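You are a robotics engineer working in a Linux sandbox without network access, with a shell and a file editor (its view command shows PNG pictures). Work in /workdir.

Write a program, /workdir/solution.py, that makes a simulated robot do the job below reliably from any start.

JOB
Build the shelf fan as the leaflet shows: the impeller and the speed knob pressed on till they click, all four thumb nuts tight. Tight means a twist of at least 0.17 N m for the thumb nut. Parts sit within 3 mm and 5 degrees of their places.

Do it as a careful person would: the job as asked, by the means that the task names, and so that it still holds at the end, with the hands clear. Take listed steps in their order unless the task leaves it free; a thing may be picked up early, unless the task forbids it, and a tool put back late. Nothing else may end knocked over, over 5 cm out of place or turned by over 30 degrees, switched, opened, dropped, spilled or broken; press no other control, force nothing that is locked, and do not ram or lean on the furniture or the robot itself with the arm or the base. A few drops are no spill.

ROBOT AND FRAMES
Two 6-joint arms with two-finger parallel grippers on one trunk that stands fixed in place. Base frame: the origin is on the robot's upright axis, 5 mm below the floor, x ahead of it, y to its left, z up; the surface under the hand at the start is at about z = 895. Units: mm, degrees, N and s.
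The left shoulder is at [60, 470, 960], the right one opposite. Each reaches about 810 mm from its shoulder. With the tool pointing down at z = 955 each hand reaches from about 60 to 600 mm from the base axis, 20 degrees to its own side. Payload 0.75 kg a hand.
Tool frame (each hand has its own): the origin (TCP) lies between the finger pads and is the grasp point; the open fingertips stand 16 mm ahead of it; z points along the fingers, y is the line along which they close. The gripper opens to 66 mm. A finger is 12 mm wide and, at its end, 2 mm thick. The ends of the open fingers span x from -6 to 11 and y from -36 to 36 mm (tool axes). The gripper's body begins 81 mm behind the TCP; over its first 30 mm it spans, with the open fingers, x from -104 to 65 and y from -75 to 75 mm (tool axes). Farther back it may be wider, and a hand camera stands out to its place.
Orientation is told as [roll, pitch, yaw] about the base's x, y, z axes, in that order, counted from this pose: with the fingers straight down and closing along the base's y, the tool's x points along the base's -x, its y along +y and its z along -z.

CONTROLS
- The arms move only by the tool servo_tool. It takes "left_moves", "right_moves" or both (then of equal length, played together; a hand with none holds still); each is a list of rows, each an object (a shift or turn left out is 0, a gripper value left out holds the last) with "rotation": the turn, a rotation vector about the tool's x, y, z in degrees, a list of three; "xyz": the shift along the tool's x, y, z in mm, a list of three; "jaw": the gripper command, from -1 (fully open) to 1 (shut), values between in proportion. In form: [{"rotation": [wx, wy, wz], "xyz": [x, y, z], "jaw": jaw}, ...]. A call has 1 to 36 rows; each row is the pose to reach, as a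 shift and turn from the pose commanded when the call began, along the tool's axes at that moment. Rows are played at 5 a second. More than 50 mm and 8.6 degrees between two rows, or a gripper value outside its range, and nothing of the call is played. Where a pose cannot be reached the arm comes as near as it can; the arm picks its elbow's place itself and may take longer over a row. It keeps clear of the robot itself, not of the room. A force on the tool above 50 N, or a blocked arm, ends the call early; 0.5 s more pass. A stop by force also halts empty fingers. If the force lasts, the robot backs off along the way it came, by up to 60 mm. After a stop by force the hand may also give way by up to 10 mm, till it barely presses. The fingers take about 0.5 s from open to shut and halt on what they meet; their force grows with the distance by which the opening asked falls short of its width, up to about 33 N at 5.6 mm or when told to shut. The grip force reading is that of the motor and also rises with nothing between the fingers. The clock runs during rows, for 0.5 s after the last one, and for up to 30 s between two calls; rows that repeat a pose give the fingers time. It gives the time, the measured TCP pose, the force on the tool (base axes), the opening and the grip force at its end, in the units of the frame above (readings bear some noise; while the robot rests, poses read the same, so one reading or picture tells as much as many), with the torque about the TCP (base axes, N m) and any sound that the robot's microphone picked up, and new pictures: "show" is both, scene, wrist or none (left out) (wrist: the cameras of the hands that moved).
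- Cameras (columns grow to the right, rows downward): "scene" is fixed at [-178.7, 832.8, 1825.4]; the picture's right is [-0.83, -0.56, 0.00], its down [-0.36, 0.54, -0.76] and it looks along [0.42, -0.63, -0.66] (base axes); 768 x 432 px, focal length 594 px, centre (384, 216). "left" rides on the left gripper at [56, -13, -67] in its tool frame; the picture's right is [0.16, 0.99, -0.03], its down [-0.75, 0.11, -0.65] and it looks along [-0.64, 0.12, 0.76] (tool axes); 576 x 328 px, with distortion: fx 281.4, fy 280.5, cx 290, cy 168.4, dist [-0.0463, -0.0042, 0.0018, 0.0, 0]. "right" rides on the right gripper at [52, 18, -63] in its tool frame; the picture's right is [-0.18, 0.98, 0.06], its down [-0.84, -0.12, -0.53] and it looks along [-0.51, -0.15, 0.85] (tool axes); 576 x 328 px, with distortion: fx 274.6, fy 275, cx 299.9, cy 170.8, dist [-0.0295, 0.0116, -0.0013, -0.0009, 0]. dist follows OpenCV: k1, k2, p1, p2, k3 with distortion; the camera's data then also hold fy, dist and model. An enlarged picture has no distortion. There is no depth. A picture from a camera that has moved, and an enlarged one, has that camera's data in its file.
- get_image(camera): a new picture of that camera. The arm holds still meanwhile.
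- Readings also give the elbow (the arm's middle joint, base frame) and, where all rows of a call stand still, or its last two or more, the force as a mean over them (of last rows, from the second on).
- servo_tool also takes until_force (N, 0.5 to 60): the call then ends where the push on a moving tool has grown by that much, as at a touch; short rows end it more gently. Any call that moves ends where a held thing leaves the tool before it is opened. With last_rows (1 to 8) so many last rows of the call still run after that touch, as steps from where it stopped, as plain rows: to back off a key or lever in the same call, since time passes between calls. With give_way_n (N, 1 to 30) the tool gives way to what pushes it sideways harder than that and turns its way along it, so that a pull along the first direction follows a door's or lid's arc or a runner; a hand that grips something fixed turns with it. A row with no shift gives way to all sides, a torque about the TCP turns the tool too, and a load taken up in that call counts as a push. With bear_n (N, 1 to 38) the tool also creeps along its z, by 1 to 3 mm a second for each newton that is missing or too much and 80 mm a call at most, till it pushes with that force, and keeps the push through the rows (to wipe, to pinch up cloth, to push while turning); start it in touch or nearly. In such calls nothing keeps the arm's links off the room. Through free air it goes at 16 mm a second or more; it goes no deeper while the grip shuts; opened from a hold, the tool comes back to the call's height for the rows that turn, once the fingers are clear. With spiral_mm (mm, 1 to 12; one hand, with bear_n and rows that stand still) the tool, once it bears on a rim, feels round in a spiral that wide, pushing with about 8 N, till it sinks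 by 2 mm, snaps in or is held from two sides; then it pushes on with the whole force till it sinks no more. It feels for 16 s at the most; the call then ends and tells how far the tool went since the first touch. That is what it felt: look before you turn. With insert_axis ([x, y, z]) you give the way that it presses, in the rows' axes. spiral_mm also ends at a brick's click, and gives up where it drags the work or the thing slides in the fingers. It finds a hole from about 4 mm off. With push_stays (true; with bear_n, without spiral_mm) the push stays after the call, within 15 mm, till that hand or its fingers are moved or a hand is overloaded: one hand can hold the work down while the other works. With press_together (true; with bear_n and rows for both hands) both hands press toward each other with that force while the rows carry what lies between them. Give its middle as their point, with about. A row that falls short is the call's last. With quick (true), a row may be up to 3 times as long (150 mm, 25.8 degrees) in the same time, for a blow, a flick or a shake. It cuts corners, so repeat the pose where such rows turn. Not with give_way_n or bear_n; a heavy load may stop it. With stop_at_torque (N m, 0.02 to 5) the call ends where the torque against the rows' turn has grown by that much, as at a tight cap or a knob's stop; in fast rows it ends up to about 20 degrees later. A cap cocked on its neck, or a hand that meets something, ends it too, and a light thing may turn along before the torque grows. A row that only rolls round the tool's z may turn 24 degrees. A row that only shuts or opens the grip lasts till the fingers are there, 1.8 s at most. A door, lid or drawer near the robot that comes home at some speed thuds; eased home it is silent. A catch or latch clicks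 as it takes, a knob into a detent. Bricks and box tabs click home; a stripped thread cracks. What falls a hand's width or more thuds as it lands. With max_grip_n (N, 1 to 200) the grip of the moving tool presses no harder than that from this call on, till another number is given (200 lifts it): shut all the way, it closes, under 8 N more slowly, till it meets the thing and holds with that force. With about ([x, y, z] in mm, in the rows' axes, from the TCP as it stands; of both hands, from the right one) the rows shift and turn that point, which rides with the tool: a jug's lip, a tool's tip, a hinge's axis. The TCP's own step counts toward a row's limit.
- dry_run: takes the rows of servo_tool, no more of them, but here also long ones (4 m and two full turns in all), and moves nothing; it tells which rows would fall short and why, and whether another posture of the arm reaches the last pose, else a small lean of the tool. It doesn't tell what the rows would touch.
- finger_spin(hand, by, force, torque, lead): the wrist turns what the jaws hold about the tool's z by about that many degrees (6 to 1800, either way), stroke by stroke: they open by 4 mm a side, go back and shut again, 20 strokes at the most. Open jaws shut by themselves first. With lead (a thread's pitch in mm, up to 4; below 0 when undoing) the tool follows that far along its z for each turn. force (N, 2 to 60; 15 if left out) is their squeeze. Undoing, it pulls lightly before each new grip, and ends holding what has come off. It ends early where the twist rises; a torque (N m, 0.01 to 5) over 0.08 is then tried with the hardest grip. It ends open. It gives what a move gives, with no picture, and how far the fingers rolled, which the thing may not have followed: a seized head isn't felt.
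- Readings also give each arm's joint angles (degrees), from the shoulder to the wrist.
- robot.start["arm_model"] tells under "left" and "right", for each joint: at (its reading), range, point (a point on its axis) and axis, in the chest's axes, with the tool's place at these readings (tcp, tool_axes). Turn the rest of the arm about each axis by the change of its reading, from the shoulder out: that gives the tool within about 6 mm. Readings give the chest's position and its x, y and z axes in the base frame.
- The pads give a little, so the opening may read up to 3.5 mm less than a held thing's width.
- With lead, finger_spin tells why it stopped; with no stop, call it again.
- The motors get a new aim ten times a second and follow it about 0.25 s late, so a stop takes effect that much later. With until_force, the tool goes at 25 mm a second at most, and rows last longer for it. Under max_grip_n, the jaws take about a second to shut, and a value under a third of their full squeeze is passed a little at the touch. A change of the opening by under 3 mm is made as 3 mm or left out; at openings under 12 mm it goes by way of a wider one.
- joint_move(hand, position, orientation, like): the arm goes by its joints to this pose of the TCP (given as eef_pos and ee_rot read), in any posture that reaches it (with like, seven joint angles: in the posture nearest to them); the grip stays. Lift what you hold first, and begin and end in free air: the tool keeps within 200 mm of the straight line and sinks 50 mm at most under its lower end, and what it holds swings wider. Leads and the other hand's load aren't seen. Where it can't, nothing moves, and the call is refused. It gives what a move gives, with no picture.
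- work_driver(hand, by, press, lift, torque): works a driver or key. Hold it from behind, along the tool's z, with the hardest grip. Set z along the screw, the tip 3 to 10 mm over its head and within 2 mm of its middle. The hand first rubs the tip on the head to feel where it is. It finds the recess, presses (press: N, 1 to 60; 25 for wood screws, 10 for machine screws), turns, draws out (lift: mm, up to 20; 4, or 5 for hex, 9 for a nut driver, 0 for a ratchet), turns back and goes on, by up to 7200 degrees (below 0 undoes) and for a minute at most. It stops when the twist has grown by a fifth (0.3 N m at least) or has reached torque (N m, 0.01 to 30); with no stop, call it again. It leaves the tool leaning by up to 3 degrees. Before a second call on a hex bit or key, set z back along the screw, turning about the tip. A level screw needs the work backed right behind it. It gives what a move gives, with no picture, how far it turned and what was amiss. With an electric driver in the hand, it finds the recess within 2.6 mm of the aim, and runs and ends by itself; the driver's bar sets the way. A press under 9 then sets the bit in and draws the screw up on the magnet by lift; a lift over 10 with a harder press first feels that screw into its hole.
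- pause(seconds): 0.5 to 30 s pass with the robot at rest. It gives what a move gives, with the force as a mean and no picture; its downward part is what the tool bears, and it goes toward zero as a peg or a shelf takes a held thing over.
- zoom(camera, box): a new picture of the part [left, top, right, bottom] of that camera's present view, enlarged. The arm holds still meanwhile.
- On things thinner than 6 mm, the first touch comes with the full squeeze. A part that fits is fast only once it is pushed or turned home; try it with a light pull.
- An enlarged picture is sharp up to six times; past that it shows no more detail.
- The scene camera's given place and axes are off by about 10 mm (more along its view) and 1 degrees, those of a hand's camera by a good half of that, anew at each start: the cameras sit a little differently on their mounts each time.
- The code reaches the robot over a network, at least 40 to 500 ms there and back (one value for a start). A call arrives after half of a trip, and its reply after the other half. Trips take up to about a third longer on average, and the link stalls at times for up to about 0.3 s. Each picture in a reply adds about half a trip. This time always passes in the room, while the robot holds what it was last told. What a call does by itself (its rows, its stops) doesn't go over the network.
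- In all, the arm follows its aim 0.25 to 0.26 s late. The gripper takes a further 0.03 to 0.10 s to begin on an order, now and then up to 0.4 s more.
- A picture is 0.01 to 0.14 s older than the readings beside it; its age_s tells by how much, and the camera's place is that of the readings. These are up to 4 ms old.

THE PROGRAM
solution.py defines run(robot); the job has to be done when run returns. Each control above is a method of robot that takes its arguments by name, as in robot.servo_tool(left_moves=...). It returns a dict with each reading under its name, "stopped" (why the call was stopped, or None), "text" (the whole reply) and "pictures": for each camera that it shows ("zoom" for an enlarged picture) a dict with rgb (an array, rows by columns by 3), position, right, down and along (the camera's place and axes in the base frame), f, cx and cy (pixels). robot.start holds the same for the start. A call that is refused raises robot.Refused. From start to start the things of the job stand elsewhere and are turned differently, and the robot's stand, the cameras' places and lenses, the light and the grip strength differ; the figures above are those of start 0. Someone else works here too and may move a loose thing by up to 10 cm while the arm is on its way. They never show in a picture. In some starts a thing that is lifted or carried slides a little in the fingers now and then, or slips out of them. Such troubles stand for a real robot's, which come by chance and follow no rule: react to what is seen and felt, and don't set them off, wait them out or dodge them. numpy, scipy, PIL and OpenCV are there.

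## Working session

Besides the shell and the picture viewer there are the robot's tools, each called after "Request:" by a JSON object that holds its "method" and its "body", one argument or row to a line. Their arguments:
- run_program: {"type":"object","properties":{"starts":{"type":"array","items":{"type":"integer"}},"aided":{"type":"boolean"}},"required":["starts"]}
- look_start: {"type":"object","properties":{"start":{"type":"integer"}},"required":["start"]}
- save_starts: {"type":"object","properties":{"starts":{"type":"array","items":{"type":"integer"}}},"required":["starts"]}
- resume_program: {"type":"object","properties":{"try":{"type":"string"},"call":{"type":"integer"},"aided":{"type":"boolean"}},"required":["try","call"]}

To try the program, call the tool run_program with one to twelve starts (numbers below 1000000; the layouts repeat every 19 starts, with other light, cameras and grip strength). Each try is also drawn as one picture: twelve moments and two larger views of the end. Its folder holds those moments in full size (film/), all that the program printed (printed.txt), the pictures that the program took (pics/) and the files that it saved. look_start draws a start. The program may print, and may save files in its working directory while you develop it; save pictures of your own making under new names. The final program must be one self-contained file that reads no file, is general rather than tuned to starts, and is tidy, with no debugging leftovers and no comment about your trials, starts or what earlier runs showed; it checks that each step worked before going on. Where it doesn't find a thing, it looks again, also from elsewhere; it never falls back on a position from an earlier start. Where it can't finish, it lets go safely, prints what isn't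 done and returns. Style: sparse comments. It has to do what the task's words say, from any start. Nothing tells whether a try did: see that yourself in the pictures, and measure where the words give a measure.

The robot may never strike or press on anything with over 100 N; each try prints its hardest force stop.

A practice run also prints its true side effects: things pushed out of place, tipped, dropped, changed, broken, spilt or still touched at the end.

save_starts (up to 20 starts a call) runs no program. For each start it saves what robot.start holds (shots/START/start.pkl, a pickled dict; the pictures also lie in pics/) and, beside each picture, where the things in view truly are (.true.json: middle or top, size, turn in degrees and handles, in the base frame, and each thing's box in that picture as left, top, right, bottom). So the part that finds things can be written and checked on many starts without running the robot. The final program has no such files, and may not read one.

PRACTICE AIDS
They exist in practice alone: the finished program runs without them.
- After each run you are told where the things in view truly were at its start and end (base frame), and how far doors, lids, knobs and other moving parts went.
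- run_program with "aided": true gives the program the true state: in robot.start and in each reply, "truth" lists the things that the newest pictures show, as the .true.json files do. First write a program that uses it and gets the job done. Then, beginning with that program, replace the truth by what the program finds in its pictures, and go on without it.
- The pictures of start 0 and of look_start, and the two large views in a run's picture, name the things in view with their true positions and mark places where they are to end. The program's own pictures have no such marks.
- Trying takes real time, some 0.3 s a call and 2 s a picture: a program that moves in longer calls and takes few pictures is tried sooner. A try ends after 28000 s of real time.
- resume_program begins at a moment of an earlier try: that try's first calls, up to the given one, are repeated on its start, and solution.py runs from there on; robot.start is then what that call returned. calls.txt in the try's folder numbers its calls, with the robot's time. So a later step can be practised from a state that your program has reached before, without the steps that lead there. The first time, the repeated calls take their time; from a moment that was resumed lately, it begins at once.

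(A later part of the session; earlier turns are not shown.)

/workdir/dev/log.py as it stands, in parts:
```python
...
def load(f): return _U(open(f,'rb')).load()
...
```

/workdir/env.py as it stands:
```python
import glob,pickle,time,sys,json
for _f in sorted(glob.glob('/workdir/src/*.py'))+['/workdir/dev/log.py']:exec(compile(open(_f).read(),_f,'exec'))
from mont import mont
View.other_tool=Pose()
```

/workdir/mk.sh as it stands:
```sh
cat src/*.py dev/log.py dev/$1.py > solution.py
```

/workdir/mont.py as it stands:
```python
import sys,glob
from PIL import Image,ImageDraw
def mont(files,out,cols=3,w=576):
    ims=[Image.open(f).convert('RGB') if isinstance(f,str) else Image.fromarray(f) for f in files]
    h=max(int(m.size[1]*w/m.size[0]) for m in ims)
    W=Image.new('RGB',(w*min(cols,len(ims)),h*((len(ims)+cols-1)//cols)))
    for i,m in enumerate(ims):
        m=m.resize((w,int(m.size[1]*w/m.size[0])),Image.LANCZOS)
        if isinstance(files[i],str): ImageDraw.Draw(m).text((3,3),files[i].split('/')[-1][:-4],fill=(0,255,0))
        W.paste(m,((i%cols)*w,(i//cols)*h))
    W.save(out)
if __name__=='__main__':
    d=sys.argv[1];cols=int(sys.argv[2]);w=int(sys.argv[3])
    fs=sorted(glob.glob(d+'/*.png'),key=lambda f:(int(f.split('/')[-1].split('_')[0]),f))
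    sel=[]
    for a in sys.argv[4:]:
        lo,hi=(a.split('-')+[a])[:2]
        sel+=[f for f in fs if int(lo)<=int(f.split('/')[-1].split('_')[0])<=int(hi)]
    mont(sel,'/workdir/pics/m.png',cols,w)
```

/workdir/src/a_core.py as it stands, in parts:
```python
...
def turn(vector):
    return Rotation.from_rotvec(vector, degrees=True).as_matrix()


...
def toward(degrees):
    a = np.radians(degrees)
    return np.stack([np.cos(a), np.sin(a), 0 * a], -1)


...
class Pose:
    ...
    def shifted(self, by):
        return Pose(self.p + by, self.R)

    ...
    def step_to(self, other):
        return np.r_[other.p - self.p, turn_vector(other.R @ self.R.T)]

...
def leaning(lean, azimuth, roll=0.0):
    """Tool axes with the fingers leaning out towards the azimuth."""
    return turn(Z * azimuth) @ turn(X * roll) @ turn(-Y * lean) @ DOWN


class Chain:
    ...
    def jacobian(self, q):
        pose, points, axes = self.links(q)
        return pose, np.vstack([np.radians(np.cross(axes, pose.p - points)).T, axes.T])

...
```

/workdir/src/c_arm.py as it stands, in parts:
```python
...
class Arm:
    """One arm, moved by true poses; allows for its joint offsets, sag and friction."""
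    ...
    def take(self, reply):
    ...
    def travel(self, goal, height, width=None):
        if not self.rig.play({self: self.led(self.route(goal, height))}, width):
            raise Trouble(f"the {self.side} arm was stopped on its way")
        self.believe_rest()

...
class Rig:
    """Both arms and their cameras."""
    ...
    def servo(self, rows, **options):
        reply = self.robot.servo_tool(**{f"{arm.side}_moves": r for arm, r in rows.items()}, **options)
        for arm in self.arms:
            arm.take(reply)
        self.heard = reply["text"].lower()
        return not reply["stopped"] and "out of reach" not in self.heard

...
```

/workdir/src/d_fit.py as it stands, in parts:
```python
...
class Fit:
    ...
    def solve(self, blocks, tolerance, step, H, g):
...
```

```bash
cd /workdir && cat > an2.py <<'EOF'
exec(open('env.py').read())
from scipy.optimize import least_squares
def loadlog(d,side):
    start,log=pickle.load(open(d+'/log.pkl','rb'))
    class R:pass
    arm=Arm(R(),start,side);aim=arm.read;out=[]
    for i,(n,k,r) in enumerate(log):
        if n!='servo_tool' or side+'_moves' not in k:continue
        rows=[aim*Pose(x.get('xyz',(0,0,0)),turn(np.array(x.get('rotation',(0,0,0)),float))) for x in k[side+'_moves']]
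        aim=rows[-1];arm.take(r)
        out.append((i+1,rows,arm.q.copy(),arm.force.copy(),arm.torque.copy(),r['stopped'] or ('out of reach' in r['text']),arm.width))
    return arm,start,out
if __name__=='__main__':
    arm,start,out=loadlog(sys.argv[1],sys.argv[2]);ch=arm.chain
    out=out[:[i for i,o in enumerate(out+[[0]*5+[1]]) if o[5]][0]]
    p0=np.array(start[arm.side+'_eef_pos'])
    Js=[ch.jacobian(o[2]) for o in out]
    def res(x):
        T=Pose(p0+x[:3],turn(x[3:6]))*Pose(-p0)
        return np.array([np.linalg.solve(J,P.step_to(T*o[1][-1])) for o,(P,J) in zip(out,Js)])
    s=least_squares(lambda x:res(x).ravel(),np.zeros(6),loss='soft_l1')
    print(s.x,start[arm.side+'_eef_pos'],start[arm.side+'_ee_rot'])
    pq=out[0][2]
    for o,r,(P,J) in list(zip(out,res(s.x),Js))[int(sys.argv[3]):int(sys.argv[4])]:
        tau=np.degrees(J[:3].T@o[3])/1000+J[3:].T@o[4]
        print('%3d'%o[0],'d',' '.join('%5.2f'%v for v in r),' dq',' '.join('%6.2f'%v for v in o[2]-pq),' tau',' '.join('%5.2f'%v for v in tau),' q',o[2][1:3].round(0));pq=o[2]
EOF
python3 an2.py runs/012_start4 left 0 75
```

```text
[ 0.79 -0.31  0.93 -0.04 -0.15  0.2 ] [307.7, 284.7, 1175.9] [0.6, 0.9, -0.1]
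  1 d  0.07 -0.16  0.21 -0.21  0.03  0.31  dq   0.00   0.00   0.00   0.00   0.00   0.00  tau  0.22 -0.18 -0.73  0.26 -0.13  0.01  q [-35. 111.]
  4 d  0.45  0.55 -0.12 -0.41  0.21 -0.07  dq   1.41   7.44   2.01 -11.07 -18.52 -23.60  tau -0.13 -0.41 -0.69 -0.08 -0.09  0.05  q [-28. 113.]
  7 d -0.11  0.33 -1.05 -0.09  0.19  0.77  dq  -8.09  20.40 -22.21  10.96  11.51   6.29  tau  0.41  0.23  1.20  0.19  0.65 -0.04  q [-7. 91.]
 10 d -0.27 -0.26 -0.24 -0.25 -0.04 -0.25  dq   2.31 -11.24  23.11  -0.38 -40.77 -44.99  tau  0.13 -0.56 -1.23  0.07 -0.49  0.03  q [-19. 114.]
 13 d -0.25  0.46 -1.20 -0.09  0.26  0.56  dq  -0.53  26.81 -39.42  10.65  36.99  28.21  tau  0.69  0.27  1.11  0.15  0.69 -0.05  q [ 8. 75.]
 16 d  0.42  0.30 -0.83 -0.25 -0.07 -0.02  dq   7.46   5.66  -6.58  -8.87  -1.46 -52.78  tau  0.12  0.65  1.38  0.06  0.84  0.04  q [14. 68.]
 19 d  0.10 -1.07  0.21 -0.38 -0.36  0.25  dq  13.19  -4.29  16.81 -12.16 -30.92  32.48  tau  0.05  0.18 -1.26 -0.08 -0.93 -0.01  q [10. 85.]
 22 d -0.30  0.24 -0.80  0.08 -0.05  0.58  dq  -0.48   6.25 -12.51  25.39  11.60  39.56  tau  0.46  0.23  1.13 -0.00  0.85 -0.06  q [16. 73.]
 25 d  0.17 -0.91 -0.06 -0.40 -0.36  0.36  dq  15.69  -9.17  20.21 -32.44 -25.15  20.96  tau  0.05  0.61 -0.80 -0.06 -0.71 -0.02  q [ 7. 93.]
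 28 d -0.49  0.36 -0.99  0.42 -0.04 -0.56  dq  -2.13   9.24 -22.50  19.86  32.73 -47.12  tau  0.25  0.38  1.40  0.06  0.92  0.01  q [16. 70.]
 31 d  0.10 -0.93 -0.00  0.25 -0.14  0.34  dq   4.42  -6.99  11.80   1.44  -9.80  60.12  tau -0.45  0.21 -0.85 -0.15 -0.74 -0.05  q [ 9. 82.]
 34 d -0.05 -0.93  0.34  0.29 -0.23 -0.62  dq   2.35 -11.49   3.98  -0.24  24.05  -7.37  tau -0.01 -0.05 -1.05  0.05 -0.76  0.06  q [-3. 86.]
 37 d -0.63 -0.18  0.15  0.15 -0.49 -0.68  dq  -9.96 -26.48  36.76 -20.35 -34.45 -28.25  tau  0.24 -0.26 -0.97  0.03 -0.41  0.02  q [-29. 123.]
 40 d  0.03  0.62 -0.94  0.04  0.11  0.10  dq   0.20   4.50 -13.99  16.25  31.45  -7.52  tau  0.07  0.25  0.99  0.03  0.39  0.01  q [-25. 109.]
 43 d  0.16  0.60 -1.05  0.28  0.21  0.05  dq   2.34   2.05  -1.70   2.13   2.26   2.64  tau -0.18 -0.14  0.86 -0.20  0.53 -0.03  q [-22. 107.]
 44 d -0.53  0.02 -0.01 -0.01 -0.09 -0.40  dq  -4.28  -4.43   3.98  -4.73  -4.71  -4.51  tau  0.14 -0.17 -1.03  0.16 -0.50  0.05  q [-27. 111.]
 45 d  0.23  0.37 -0.10 -0.33  0.11  0.46  dq -26.92  -1.58   3.57   4.85   6.42  -5.84  tau  0.16 -0.01 -0.52  0.19 -0.31  0.05  q [-28. 115.]
 51 d -0.24  0.33 -1.20  0.08  0.23 -0.12  dq  30.89  64.63 -76.21   5.69  -0.70 -23.10  tau  0.21  0.01  0.38  0.07  0.46  0.02  q [36. 39.]
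 53 d -0.01  0.21 -0.43  0.21  0.16  0.31  dq   3.62   0.18  -2.41 -13.72   0.86  53.33  tau -0.50 -0.89 -0.45 -0.21  0.00 -0.05  q [36. 36.]
 55 d -0.40  0.58 -0.41  0.30 -0.11 -0.37  dq  14.10 -69.25  98.88 -11.75 -23.47  42.56  tau  0.19 -0.27 -1.19 -0.14 -0.48 -0.05  q [-33. 135.]
 57 d -0.19  0.60 -0.01  0.19  0.01 -0.38  dq -27.20   9.67 -10.09  19.88   7.81 -82.79  tau -0.00 -0.40 -0.70 -0.06 -0.05 -0.02  q [-23. 125.]
 59 d -0.14  0.48  0.02 -0.15 -0.09  0.25  dq   7.89  -6.29  27.13 -26.51 -43.73  61.08  tau  0.21 -0.44 -0.80 -0.07 -0.22 -0.06  q [-30. 152.]
 60 d  0.60  0.66 -0.15 -0.27  0.52  0.68  dq  -0.19   0.55   0.76  -1.48  -1.69   1.62  tau  0.04 -0.29 -0.63 -0.06 -0.22  0.00  q [-29. 153.]
 61 d  0.29  0.55  0.14  0.07 -0.21  0.06  dq   0.26   2.35   1.00  -3.13  -1.79   4.17  tau -0.02 -1.84 -0.90 -0.10  0.42 -0.05  q [-27. 154.]
 63 d  0.11  0.57  0.11  0.03 -0.01  0.04  dq   0.18  -0.02   0.02   0.04  -0.20   0.02  tau -0.06 -1.16 -1.42 -0.12 -0.20  0.05  q [-27. 154.]
 64 d  0.05  0.10 -1.09  0.65  0.14 -0.87  dq   0.08  -4.13  -2.92   4.65   6.44  -5.58  tau -0.24  0.35  0.58 -0.02  0.15  0.02  q [-31. 151.]
 66 d -0.40  0.17 -0.04  0.33 -0.17 -0.21  dq  -1.24  66.89 -95.55  26.85  21.47 -50.78  tau  0.34 -1.08 -1.00  0.12 -0.41  0.02  q [36. 55.]
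 68 d  0.30 -0.05 -0.17  0.23  0.04 -0.02  dq  -0.58  -0.07   2.85   0.66  -3.10  -0.62  tau -0.60 -2.67 -2.12 -0.12 -0.76 -0.04  q [36. 58.]
 69 d  0.21 -0.39 -0.26  0.32  0.16 -0.10  dq   0.40  -0.00  -0.02  -0.27   0.07   0.34  tau -0.17 -0.97 -1.46 -0.00 -0.86 -0.00  q [36. 58.]
 70 d  0.22 -0.66 -0.18 -0.04 -0.17 -0.24  dq  -0.05   0.03  -0.13   0.40   0.40   0.11  tau  0.25 -0.33 -0.95  0.08 -0.66  0.05  q [36. 58.]
 71 d  0.25 -0.46 -0.06  0.22 -0.08 -0.10  dq  -0.04  -0.44  -0.12  -0.46  -0.24  -0.24  tau -0.41 -0.52 -1.04 -0.10 -0.65 -0.01  q [36. 58.]
 72 d  0.17 -0.45 -0.12  0.21 -0.37 -0.28  dq   0.10   0.01   0.14   0.08   0.27   0.22  tau -0.51 -0.12 -0.12 -0.14 -0.09 -0.02  q [36. 58.]
 73 d  0.20 -0.48  0.11  0.12 -0.29 -0.03  dq  -0.08   0.05  -0.24   0.11  -0.26  -0.34  tau  0.11 -0.05 -0.63  0.12 -0.52  0.04  q [36. 58.]
 74 d  0.30 -0.48 -0.08  0.04 -0.18  0.01  dq  -0.10  -0.02   0.34   0.04  -0.13   0.07  tau -0.46 -0.13 -0.84 -0.06 -0.65  0.05  q [36. 58.]
 75 d  0.04 -0.39  0.35 -0.00 -0.61  0.14  dq   0.01  -0.00   0.21  -0.10  -0.30   0.04  tau  0.42 -0.49 -0.71  0.13 -0.37 -0.01  q [36. 58.]
 76 d -0.09 -0.17  0.52  0.01 -0.80  0.13  dq   0.13  -0.02   1.09   0.01  -1.28  -0.02  tau -0.66 -3.08 -2.05 -0.11 -0.48  0.01  q [36. 59.]
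 77 d -0.09  0.34  0.91  0.03 -1.04  0.13  dq   0.01  -0.29   0.76  -0.01  -1.13  -0.03  tau -0.46 -6.45 -3.48 -0.07 -0.41 -0.03  q [35. 60.]
 78 d -0.08 -0.07  0.54 -0.07 -0.84  0.11  dq   0.03   2.20   4.92   0.21  -6.54  -0.14  tau -0.56 -1.15 -0.63 -0.11 -0.07  0.03  q [38. 65.]
 80 d -0.07 -0.04 -0.43 -0.09  0.20  0.12  dq  -0.01  -0.03   0.97   0.02  -1.04  -0.00  tau -0.27 -0.60 -0.50 -0.05 -0.24  0.00  q [38. 66.]
 81 d  0.09 -1.52 -0.75  0.04 -0.31 -0.20  dq   0.15  -5.02  -0.13  -1.94   1.23   1.29  tau -0.35  1.22  0.87 -0.08  0.23  0.01  q [33. 66.]
 82 d -0.09 -0.09 -0.02  0.14 -0.00  0.15  dq   3.41   4.90 -30.43  -0.07  50.06   2.53  tau  0.14 -0.49 -0.31  0.03 -0.04  0.03  q [37. 36.]
 85 d -0.13  0.48 -0.09 -0.22 -0.17 -0.21  dq  -5.58 -70.68  99.68 -18.64 -26.49  69.55  tau  0.11 -0.15 -0.72  0.00 -0.26  0.01  q [-33. 135.]
 87 d -0.09  0.69 -0.15 -0.28 -0.09  0.32  dq -27.09   9.48  -9.73  19.50   7.95 -83.89  tau  0.19 -0.39 -0.57  0.10 -0.00  0.01  q [-24. 125.]
 89 d -0.22  0.54  0.15 -0.65 -0.04  0.99  dq  -3.42   3.33  14.97  -1.35 -29.81  17.55  tau  0.15 -0.23 -0.41  0.08 -0.09 -0.02  q [-20. 140.]
 90 d  0.47  0.61 -0.03 -0.66  0.08  0.76  dq  -0.42   0.48   1.07  -0.30  -1.33   0.75  tau -0.31 -0.69 -0.91 -0.22 -0.12 -0.03  q [-20. 142.]
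 91 d  0.41  0.32  0.01 -0.59  0.10  0.50  dq   0.37   0.35  -0.21   0.01   0.08  -0.02  tau -0.19 -0.23 -0.59 -0.09 -0.22  0.02  q [-20. 141.]
 92 d  0.01  0.50  0.08 -0.39 -0.10  0.28  dq   0.01   1.24   1.32  -0.17  -2.74   0.12  tau -0.35 -1.20 -1.09 -0.20  0.12 -0.07  q [-18. 143.]
 94 d -0.13  0.52  0.08 -0.49 -0.11  0.20  dq   0.14  -0.02  -0.00   0.10   0.01   0.07  tau  0.20 -1.78 -1.40  0.10  0.16 -0.05  q [-18. 143.]
 95 d -0.02 -0.27 -0.93 -0.45  0.32  0.34  dq  -0.06  -2.92  -2.96   0.27   5.95  -0.72  tau  0.15  0.45  0.51  0.12 -0.02  0.02  q [-21. 140.]
 97 d -0.35 -0.63  0.47  0.30 -0.43 -0.10  dq  39.73  58.05 -89.65   1.92  31.58  -6.96  tau -0.41 -0.43 -0.88 -0.09 -0.64  0.03  q [37. 50.]
 99 d  0.42 -0.44  0.27  0.54  0.05 -0.41  dq  -0.64  -1.00   4.40   0.56  -4.38   0.19  tau -0.49 -3.40 -3.36 -0.09 -1.47  0.03  q [36. 54.]
100 d  0.30 -0.79 -0.03  0.36  0.13 -0.03  dq   0.48  -0.01   0.16   0.27   0.35  -0.54  tau -1.00 -1.35 -2.13 -0.34 -1.35  0.06  q [36. 55.]
101 d  0.20 -0.57  0.10  0.32 -0.31 -0.38  dq   0.06  -0.44  -0.36  -0.07   0.52   0.57  tau -0.54 -0.51 -0.67 -0.20 -0.37  0.01  q [35. 54.]
102 d  0.07 -0.53 -0.04  0.34 -0.07 -0.26  dq   0.05  -0.00   0.16  -0.07  -0.48  -0.24  tau  0.07 -0.88 -1.41  0.08 -0.88  0.03  q [35. 54.]
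103 d  0.14 -0.46 -0.11  0.34 -0.01 -0.36  dq  -0.18  -0.02  -0.01  -0.01  -0.01   0.11  tau -0.75 -0.30 -1.09 -0.26 -0.87 -0.04  q [35. 54.]
104 d -0.19 -0.62  0.44  0.11 -0.60 -0.19  dq   0.01   0.00   0.23   0.11  -0.21  -0.12  tau -0.50 -0.89 -1.27 -0.14 -0.74  0.04  q [35. 55.]
105 d -0.17 -0.36  0.12  0.12 -0.12 -0.22  dq  -0.01   0.01   1.84   0.00  -2.06  -0.01  tau -0.02 -1.04 -1.00  0.01 -0.41  0.04  q [35. 56.]
106 d -0.17 -0.21 -0.17  0.10 -0.03 -0.08  dq   0.02  -0.04   1.63   0.03  -1.54  -0.17  tau  0.21 -0.71 -1.09  0.09 -0.64  0.02  q [35. 58.]
107 d -0.17  0.01  0.18  0.19 -0.32 -0.09  dq   0.06   0.98   5.19  -0.02  -6.46  -0.16  tau -0.02 -0.70 -0.39  0.03  0.03  0.03  q [36. 63.]
109 d -0.17 -0.01  0.13  0.19 -0.27 -0.00  dq  -0.01   0.02   0.05   0.00  -0.05  -0.08  tau  0.34 -0.73 -0.50  0.15 -0.13 -0.03  q [36. 63.]
110 d -0.26 -1.47 -0.95  0.15  0.31 -0.04  dq  -0.09  -0.38  -9.29  -0.13  10.46   0.52  tau  0.22  1.16  0.59  0.05 -0.04 -0.02  q [36. 54.]
111 d -0.11  0.34 -1.06  0.03  0.19  0.16  dq  -3.61   1.37 -17.92  -1.51  18.82   3.23  tau -0.46 -0.01  0.74 -0.18  0.93 -0.01  q [37. 36.]
114 d  0.04 -0.16 -0.08 -0.47  0.09  0.67  dq -19.62 -40.03  72.09 -16.59 -34.68  54.59  tau  0.69 -0.50 -1.20  0.17 -0.56 -0.04  q [ -3. 108.]
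116 d  0.09  0.41 -0.13 -0.18 -0.07  0.14  dq -13.75   9.54 -15.78  16.83  18.12 -69.80  tau -0.04 -0.76 -0.47  0.00  0.13  0.04  q [ 7. 92.]
118 d  0.16  0.27  0.03 -0.53 -0.18  0.56  dq  -1.80   1.71  14.54  -0.99 -27.16  18.66  tau -0.05 -0.93 -0.82 -0.02 -0.14 -0.03  q [  8. 107.]
119 d  0.41  0.24 -0.00 -0.55 -0.13  0.63  dq   0.20   0.34   0.66  -0.37  -1.06   0.31  tau -0.21 -0.34 -0.48 -0.05 -0.16  0.01  q [  9. 108.]
120 d -0.08  0.20  0.17 -0.34 -0.46  0.57  dq   0.03   1.06   0.88  -0.09  -1.76  -0.01  tau  0.18 -0.83 -0.85  0.10 -0.20  0.02  q [ 10. 109.]
122 d -0.11  0.19  0.20 -0.57 -0.45  0.51  dq   0.02   0.01  -0.03   0.23  -0.01   0.06  tau -0.26 -1.43 -0.89 -0.12 -0.01 -0.02  q [ 10. 108.]
123 d  0.01 -0.92 -0.91 -0.39  0.12  0.14  dq  -0.08  -1.59  -2.25   0.01   4.19  -0.05  tau -0.09  0.80  0.61 -0.02  0.05  0.01  q [  8. 106.]
125 d -0.28 -0.49  0.50 -0.00 -0.53 -0.15  dq  24.68  27.09 -54.30   2.30  26.54  -7.05  tau  0.27 -0.38 -0.69  0.12 -0.45  0.04  q [35. 52.]
127 d  0.36 -0.38  0.22  0.26  0.05 -0.19  dq  -0.38  -0.22   3.86   0.00  -3.94  -0.04  tau -0.31 -3.68 -3.38 -0.09 -1.35 -0.06  q [35. 56.]
128 d  0.20 -0.61 -0.04  0.18 -0.40 -0.16  dq   0.40  -0.21   0.06   0.20   0.95   0.00  tau -0.01  0.18 -0.08 -0.02 -0.13 -0.03  q [35. 56.]
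129 d  0.16 -0.67  0.05  0.26 -0.28 -0.30  dq  -0.03  -0.11  -0.26  -0.12  -0.36   0.16  tau -0.06  0.42 -0.00 -0.01 -0.21  0.04  q [35. 56.]
130 d  0.17 -0.43  0.01  0.15 -0.14 -0.17  dq  -0.08  -0.34   0.01   0.15  -0.16  -0.21  tau -0.17 -0.24 -0.90 -0.07 -0.72  0.01  q [34. 56.]
131 d  0.26 -0.34 -0.39  0.09  0.21 -0.11  dq  -0.10   0.01   0.39   0.00  -0.27  -0.01  tau -0.18 -0.71 -1.31 -0.07 -0.85  0.01  q [34. 56.]
```

```bash
cd /workdir && cat > dev/m_x.py <<'EOF'
def main(robot):
    rig=Rig(robot);arm=rig.arms[0]
    arm.travel(Pose((450,60,1010),leaning(25,-45)),1030)
    def step(v,n=3):
        rig.servo({arm:[{'xyz':(arm.aim.R.T@v).tolist()}]*n});arm.aim=arm.aim.shifted(v)
    for i in range(3):step(-Z*4)
    for i in range(24):step(-Z*.5)
    for i in range(3):step(0*Z,8)
    for i in range(8):step(-Z*2,1)
    u=toward(45)
    for i in range(20):step(u*.5)
    for i in range(20):step(-u*.5)
EOF
bash mk.sh m_x
```

```text
(no output)
```

Request:
{"method": "run_program", "body": {
  "starts": [4]
}}

```text
start 4: the program ran to its end; ended at 114 s after 79 calls; force stops 0; side effects: none; picture: runs/013_start4/film.png
truly, at the start (base frame, mm): fan frame middle [470.0, 205.0, 908.0], turned 90.0 degrees; finger guard middle [425.0, -203.0, 898.0], turned 162.0 degrees; spacer middle [433.0, 330.0, 895.0], turned -135.0 degrees; spacer middle [299.0, 410.0, 888.0], turned -89.0 degrees; spacer middle [259.0, 320.0, 888.0], turned 173.0 degrees; spacer middle [456.0, 364.0, 895.0], turned 144.0 degrees; fan impeller middle [339.0, 190.0, 904.0], turned 92.0 degrees; thumb nut middle [257.0, -350.0, 889.0], turned -30.0 degrees; thumb nut middle [516.0, -148.0, 897.0], turned -72.0 degrees; thumb nut middle [303.0, -219.0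, 897.0], turned 48.0 degrees; thumb nut middle [295.0, -256.0, 897.0], turned -98.0 degrees; speed knob middle [485.0, -309.0, 898.0], turned 14.0 degrees; shelf fan kit board middle [399.0, 24.0, 888.0], turned -91.0 degrees; wall plate middle [432.0, 24.0, 921.0], turned -91.0 degrees; misting bottle trigger middle [585.0, 580.0, 1067.0], turned to -0.0 degrees (shut 0.0, open 20.0); misting bottle middle [555.0, 586.0, 997.0], turned 169.0 degrees
truly, at the end (base frame, mm): fan frame middle [470.0, 205.0, 908.0], turned 90.0 degrees; finger guard middle [425.0, -203.0, 898.0], turned 162.0 degrees; spacer middle [433.0, 330.0, 895.0], turned -135.0 degrees; spacer middle [299.0, 410.0, 888.0], turned -89.0 degrees; spacer middle [259.0, 320.0, 888.0], turned 173.0 degrees; spacer middle [456.0, 364.0, 895.0], turned 144.0 degrees; fan impeller middle [339.0, 190.0, 904.0], turned 92.0 degrees; thumb nut middle [257.0, -350.0, 889.0], turned -30.0 degrees; thumb nut middle [516.0, -148.0, 897.0], turned -72.0 degrees; thumb nut middle [303.0, -219.0, 897.0], turned 48.0 degrees; thumb nut middle [295.0, -256.0, 897.0], turned -98.0 degrees; speed knob middle [485.0, -309.0, 898.0], turned 14.0 degrees; wall plate middle [432.0, 24.0, 921.0], turned -91.0 degrees; shelf fan kit board middle [399.0, 24.0, 888.0], turned -91.0 degrees; fan leaflet middle [708.0, 34.0, 1015.0], turned -75.0 degrees
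truly, parts that move: misting bottle trigger turns from 0 (shut) to 20 (open) degrees: -0 at the start, -0 to -0 on the way, -0 at the end
```

```bash
cd /workdir && python3 an2.py runs/013_start4 left 0 80 | cut -c1-125
```

```text
[ 1.11 -0.86  2.23  0.16 -0.05  0.2 ] [307.7, 284.7, 1175.9] [0.6, 0.9, -0.1]
  1 d  0.16  0.18 -0.06 -0.09 -0.02 -0.14  dq   0.00   0.00   0.00   0.00   0.00   0.00  tau  0.36 -1.01 -0.68  0.19 -0.12  0
  2 d  0.17  0.16  0.01 -0.11 -0.07 -0.06  dq  -0.01   0.05   0.64   0.01  -0.69  -0.08  tau -0.12 -0.76 -0.62 -0.04 -0.16  0
  3 d  0.15  0.20 -0.07 -0.01 -0.04 -0.10  dq   0.02   0.01   0.76  -0.10  -0.76   0.06  tau -0.19 -0.74 -0.69 -0.03 -0.22 -0
  4 d  0.14  0.27 -0.33 -0.01  0.07 -0.11  dq   0.01  -0.01   0.93  -0.00  -0.84   0.02  tau -0.00 -0.75 -0.75 -0.01 -0.27 -0
  5 d  0.14  0.28 -0.25 -0.02 -0.02 -0.10  dq   0.00   0.00   0.00   0.00   0.00   0.00  tau  0.53 -0.50 -0.51  0.20 -0.16  0
  6 d  0.16  0.14 -0.19 -0.03 -0.07 -0.01  dq  -0.02   0.15   0.02   0.02  -0.04  -0.09  tau -0.22 -0.61 -0.16 -0.02  0.17  0
  7 d  0.16  0.15 -0.11 -0.03 -0.16 -0.01  dq   0.00   0.00   0.00   0.00   0.00   0.00  tau -0.51 -0.18  0.04 -0.08  0.14  0
  8 d  0.16  0.10 -0.03 -0.03 -0.18 -0.01  dq  -0.00   0.05  -0.00  -0.00  -0.08   0.00  tau -0.23 -0.83 -0.43 -0.08  0.00  0
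  9 d  0.14  0.08 -0.19 -0.04 -0.07 -0.03  dq   0.02   0.03   0.24   0.00  -0.20   0.02  tau -0.31 -0.18 -0.57 -0.08 -0.33  0
 10 d  0.14  0.09 -0.11 -0.04 -0.16 -0.03  dq   0.00   0.00   0.00   0.00   0.00   0.00  tau  0.31 -0.24  0.23  0.10  0.31 -0
 11 d  0.13  0.12 -0.06 -0.03 -0.05 -0.03  dq   0.01  -0.01   0.04  -0.01  -0.20   0.01  tau  0.16 -0.74 -0.35  0.11  0.02  0
 12 d  0.13  0.13  0.02 -0.03 -0.14 -0.03  dq   0.00   0.00   0.00   0.00   0.00   0.00  tau -0.27 -0.81 -0.58 -0.05 -0.10  0
 13 d  0.14  0.14 -0.02 -0.03 -0.03 -0.03  dq  -0.01  -0.01   0.11  -0.00  -0.20  -0.00  tau -0.35 -0.49 -0.35 -0.07 -0.05  0
 14 d  0.15  0.11  0.03 -0.03 -0.08 -0.01  dq  -0.01   0.04   0.03   0.00  -0.03  -0.01  tau -0.01 -0.69 -0.47  0.03 -0.05  0
 15 d  0.14  0.13 -0.11 -0.03 -0.01 -0.02  dq   0.01  -0.00   0.22   0.00  -0.17   0.01  tau  0.03 -0.47 -0.48  0.01 -0.15 -0
 16 d  0.14  0.15 -0.14 -0.05  0.10  0.00  dq   0.00  -0.01   0.11   0.01  -0.19  -0.03  tau  0.14 -0.49 -0.43  0.04 -0.12 -0
 17 d  0.14  0.10 -0.17 -0.05  0.11  0.00  dq  -0.00   0.06   0.11   0.00  -0.11   0.00  tau  0.26 -0.22 -0.47  0.14 -0.28  0
 18 d  0.14  0.11 -0.09 -0.05  0.02  0.01  dq   0.00   0.00   0.00   0.00   0.00   0.00  tau -0.22 -0.61 -0.83 -0.05 -0.39  0
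 19 d  0.14  0.12 -0.01 -0.05 -0.07  0.01  dq   0.00   0.00   0.00   0.00   0.00   0.00  tau  0.46 -0.31 -0.48  0.17 -0.24  0
 20 d  0.15  0.17 -0.20 -0.05  0.08  0.02  dq  -0.01  -0.04   0.27  -0.00  -0.24  -0.01  tau -0.70 -0.98 -0.88 -0.21 -0.28  0
 21 d  0.16  0.13 -0.09 -0.04  0.06  0.02  dq  -0.01   0.05  -0.03  -0.01  -0.06   0.00  tau -0.33 -1.31 -0.78 -0.10 -0.04  0
 22 d  0.16  0.14 -0.01 -0.05 -0.03  0.02  dq   0.00   0.00   0.00   0.00   0.00   0.00  tau -0.21 -0.52 -0.29 -0.05  0.01  0
 23 d  0.12  0.16 -0.28  0.03  0.15 -0.04  dq   0.04  -0.01   0.34  -0.07  -0.27   0.06  tau -0.26 -0.42 -0.42 -0.03 -0.13  0
 24 d  0.13  0.02 -0.15  0.02  0.04 -0.03  dq  -0.01   0.15  -0.04   0.00   0.01  -0.01  tau -0.31 -0.60  0.12 -0.04  0.32  0
 25 d  0.12 -0.01 -0.07  0.02  0.01 -0.03  dq   0.01   0.04  -0.01  -0.00  -0.05   0.01  tau -0.32 -0.21 -0.05 -0.10  0.09 -0
 26 d  0.12  0.00  0.01  0.02 -0.08 -0.03  dq   0.00   0.00   0.00   0.00   0.00   0.00  tau -0.05 -0.69 -0.40 -0.02 -0.02  0
 27 d  0.11 -0.04  0.05  0.02 -0.09 -0.04  dq   0.01   0.06   0.04  -0.00  -0.08   0.01  tau -0.64 -0.35  0.11 -0.14  0.24  0
 28 d  0.11 -0.03  0.12  0.02 -0.18 -0.04  dq   0.00   0.00   0.00   0.00   0.00   0.00  tau -0.08 -0.74 -0.24  0.04  0.15  0
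 29 d  0.11 -0.03  0.12  0.02 -0.18 -0.04  dq   0.00   0.00   0.00   0.00   0.00   0.00  tau -0.29 -0.67 -0.36 -0.05  0.02  0
 30 d  0.11 -0.04  0.12  0.02 -0.17 -0.04  dq  -0.00   0.01   0.01  -0.00  -0.01   0.00  tau -0.20 -0.32 -0.17 -0.03  0.03  0
 31 d  0.11 -0.04  0.12  0.02 -0.17 -0.04  dq   0.00   0.00   0.00   0.00   0.00   0.00  tau -0.49 -0.74 -0.43 -0.14 -0.02  0
 32 d  0.12 -0.05  0.29 -0.06 -0.15  0.08  dq  -0.01   0.07   0.13   0.08  -0.37  -0.11  tau  0.04 -1.05 -0.89  0.05 -0.26  0
 33 d  0.11 -0.05  0.21  0.00 -0.15  0.04  dq   0.01   0.05   0.37  -0.07  -0.35   0.04  tau -0.58 -0.78 -0.50 -0.16 -0.08 -0
 34 d  0.13 -0.00  0.11 -0.07 -0.06  0.09  dq  -0.02   0.01   0.40   0.07  -0.45  -0.04  tau -0.59 -0.65 -0.48 -0.14 -0.08  0
 35 d  0.12 -0.01  0.27 -0.07 -0.09  0.08  dq   0.01   0.06   0.12  -0.00  -0.32   0.01  tau -0.13 -0.67 -0.56 -0.02 -0.15  0
 36 d  0.08  0.11  0.04  0.00 -0.08  0.02  dq   0.04  -0.06   0.52  -0.07  -0.35   0.07  tau -0.53 -0.78 -0.61 -0.12 -0.15  0
 37 d  0.09 -0.06  0.33 -0.00 -0.17  0.04  dq  -0.01   0.23  -0.01  -0.00  -0.26  -0.00  tau -0.47 -1.32 -1.00 -0.15 -0.26 -0
 38 d  0.08 -0.02  0.28 -0.01 -0.19  0.04  dq  -0.00   0.03   0.33  -0.00  -0.32   0.00  tau  0.26 -0.63 -0.46  0.09 -0.09  0
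 39 d  0.10 -0.05  0.29 -0.02 -0.13  0.12  dq  -0.01   0.10   0.27   0.01  -0.40  -0.08  tau -0.17 -0.89 -0.54 -0.04 -0.04  0
 40 d  0.04 -0.06  0.29  0.01 -0.14  0.05  dq   0.00   0.00   0.00   0.00   0.00   0.00  tau -0.30 -0.94 -0.67 -0.04 -0.16  0
 41 d -0.02 -0.06  0.29  0.04 -0.14 -0.02  dq   0.00   0.00   0.00   0.00   0.00   0.00  tau  0.09 -1.09 -0.92  0.03 -0.29 -0
 42 d -0.08 -0.05  0.05  0.07 -0.01 -0.09  dq   0.00  -0.01   0.25   0.00  -0.13   0.00  tau  0.04 -0.39 -0.18  0.01  0.05  0
 43 d -0.14 -0.05  0.05  0.10 -0.01 -0.16  dq   0.00   0.00   0.00   0.00   0.00   0.00  tau -0.01 -0.75 -0.47  0.02 -0.06  0
 44 d -0.20 -0.06  0.05  0.13 -0.00 -0.23  dq  -0.00   0.01   0.01  -0.00  -0.01   0.00  tau  0.02 -0.66 -0.26  0.00  0.09  0
 45 d -0.26 -0.06  0.05  0.16 -0.01 -0.30  dq   0.00   0.00   0.00   0.00   0.00   0.00  tau  0.11 -0.51 -0.27 -0.02  0.01 -0
 46 d -0.32 -0.08 -0.01  0.16  0.10 -0.27  dq  -0.00   0.02   0.07   0.03  -0.10  -0.11  tau -0.38 -0.56 -0.58 -0.13 -0.20 -0
 47 d -0.38 -0.10  0.03  0.17  0.06 -0.31  dq   0.01   0.02  -0.03   0.02   0.04  -0.03  tau  0.10 -0.73 -0.05  0.06  0.22  0
 48 d -0.44 -0.10  0.03  0.20  0.05 -0.38  dq   0.00   0.00   0.00   0.00   0.00   0.00  tau  0.22 -0.14  0.27  0.09  0.26  0
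 49 d -0.45 -0.11  0.05  0.14  0.06 -0.26  dq  -0.05   0.01  -0.01   0.09  -0.00  -0.19  tau  0.72 -0.60 -0.12  0.22  0.12  0
 50 d -0.51 -0.12  0.05  0.17  0.05 -0.33  dq   0.00   0.00   0.00   0.00   0.00   0.00  tau  0.31 -0.27  0.23  0.12  0.26  0
 51 d -0.55 -0.11  0.04  0.20  0.05 -0.39  dq  -0.02  -0.01   0.02   0.00   0.00  -0.02  tau  0.55 -0.22  0.34  0.18  0.33  0
 52 d -0.48 -0.10  0.03  0.13  0.05 -0.21  dq  -0.13  -0.00   0.01   0.09  -0.00  -0.25  tau  0.13 -0.19  0.14  0.05  0.17  0
 53 d -0.45 -0.09 -0.04  0.10  0.07 -0.17  dq  -0.10  -0.01   0.07   0.06  -0.02  -0.12  tau  0.34 -0.78 -0.76  0.13 -0.30  0
 54 d -0.51 -0.09 -0.03  0.13  0.07 -0.24  dq   0.00   0.00   0.00   0.00   0.00   0.00  tau  0.24 -0.62 -0.57  0.04 -0.21  0
 55 d -0.49 -0.07 -0.02  0.13  0.04 -0.22  dq  -0.08  -0.02  -0.02   0.03   0.02  -0.09  tau  0.05 -0.64 -0.15  0.03  0.12  0
 56 d -0.54 -0.07 -0.01  0.16  0.04 -0.29  dq   0.00   0.00   0.00   0.00   0.00   0.00  tau  0.22 -0.14  0.14  0.06  0.15  0
 57 d -0.49 -0.10  0.03  0.11  0.05 -0.20  dq  -0.12   0.03  -0.04   0.08  -0.01  -0.16  tau  0.41 -0.37 -0.11  0.11  0.04  0
 58 d -0.55 -0.10  0.03  0.14  0.05 -0.27  dq   0.00   0.00   0.00   0.00   0.00   0.00  tau -0.17 -0.48  0.03 -0.03  0.20  0
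 59 d -0.42 -0.08 -0.02  0.07  0.05 -0.12  dq  -0.18  -0.02   0.04   0.09  -0.00  -0.21  tau  0.23 -0.18  0.34  0.10  0.33 -0
 60 d -0.36 -0.08 -0.02  0.04  0.05 -0.05  dq   0.00   0.00   0.00   0.00   0.00   0.00  tau  0.71 -0.24  0.09  0.21  0.15  0
 61 d -0.30 -0.08 -0.02  0.01  0.05  0.02  dq   0.00   0.00   0.00   0.00   0.00   0.00  tau -0.27 -0.52  0.06 -0.04  0.24  0
 62 d -0.24 -0.08 -0.02 -0.02  0.06  0.09  dq   0.00   0.00   0.00   0.00   0.00   0.00  tau  0.06 -0.60 -0.21  0.02  0.05  0
 63 d -0.18 -0.08 -0.02 -0.05  0.06  0.16  dq   0.00   0.00   0.00   0.00   0.00   0.00  tau -0.45 -0.57  0.04 -0.11  0.25 -0
 64 d -0.12 -0.08 -0.02 -0.08  0.06  0.23  dq   0.00   0.00   0.00   0.00   0.00   0.00  tau -0.26 -0.57 -0.14 -0.08  0.10 -0
 65 d -0.07 -0.08 -0.02 -0.11  0.06  0.30  dq   0.00   0.00   0.00   0.00   0.00   0.00  tau -0.22 -0.27 -0.06 -0.05  0.03 -0
 66 d  0.00 -0.07 -0.04 -0.09  0.06  0.33  dq  -0.01  -0.01   0.02  -0.05   0.00   0.04  tau -0.29 -0.59 -0.23 -0.11  0.03 -0
 67 d  0.06 -0.06 -0.04 -0.12  0.06  0.40  dq   0.00   0.00   0.00   0.00   0.00   0.00  tau -0.05 -0.91 -0.19 -0.01  0.17 -0
 68 d  0.12 -0.07 -0.03 -0.07  0.06  0.28  dq  -0.00   0.01  -0.02  -0.07  -0.00   0.19  tau  0.05 -0.67 -0.14 -0.00  0.11 -0
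 69 d  0.18 -0.07 -0.03 -0.10  0.06  0.35  dq   0.00   0.00   0.00   0.00   0.00   0.00  tau -0.45 -0.36 -0.11 -0.14  0.04 -0
 70 d  0.19 -0.07 -0.03 -0.05  0.06  0.23  dq   0.05   0.00  -0.00  -0.08   0.00   0.19  tau  0.03 -0.22  0.24  0.02  0.25 -0
 71 d  0.24 -0.07 -0.03 -0.08  0.06  0.30  dq   0.00   0.00   0.00   0.00   0.00   0.00  tau  0.05 -0.16  0.12  0.00  0.13 -0
 72 d  0.24 -0.06 -0.05 -0.08  0.06  0.30  dq   0.06  -0.01   0.01  -0.03   0.00   0.08  tau -0.23 -0.43 -0.11 -0.06  0.05 -0
 73 d  0.18 -0.06 -0.03 -0.03  0.09  0.20  dq   0.12   0.01  -0.02  -0.08  -0.02   0.17  tau -0.56 -0.37 -0.31 -0.16 -0.08  0
 74 d  0.24 -0.06 -0.04 -0.06  0.09  0.27  dq   0.00   0.00   0.00   0.00   0.00   0.00  tau -0.24 -0.64 -0.52 -0.04 -0.14  0
 75 d  0.27 -0.05 -0.05 -0.08  0.09  0.32  dq   0.02  -0.01   0.01  -0.01   0.00   0.02  tau -0.19 -0.47  0.13 -0.02  0.27 -0
 76 d  0.22 -0.06 -0.03 -0.06  0.10  0.24  dq   0.11   0.01  -0.03  -0.05  -0.01   0.15  tau -0.41 -1.00 -0.76 -0.09 -0.21  0
 77 d  0.25 -0.06 -0.03 -0.06  0.10  0.28  dq   0.02   0.00  -0.00  -0.03   0.00   0.03  tau -0.54 -0.59 -0.12 -0.16  0.08 -0
 78 d  0.31 -0.06 -0.03 -0.09  0.10  0.35  dq   0.00   0.00   0.00   0.00   0.00   0.00  tau -0.27 -0.16  0.29 -0.07  0.26 -0
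 79 d  0.37 -0.06 -0.03 -0.12  0.10  0.42  dq   0.00   0.00   0.00   0.00   0.00   0.00  tau -0.06 -0.24  0.16 -0.07  0.21 -0
```

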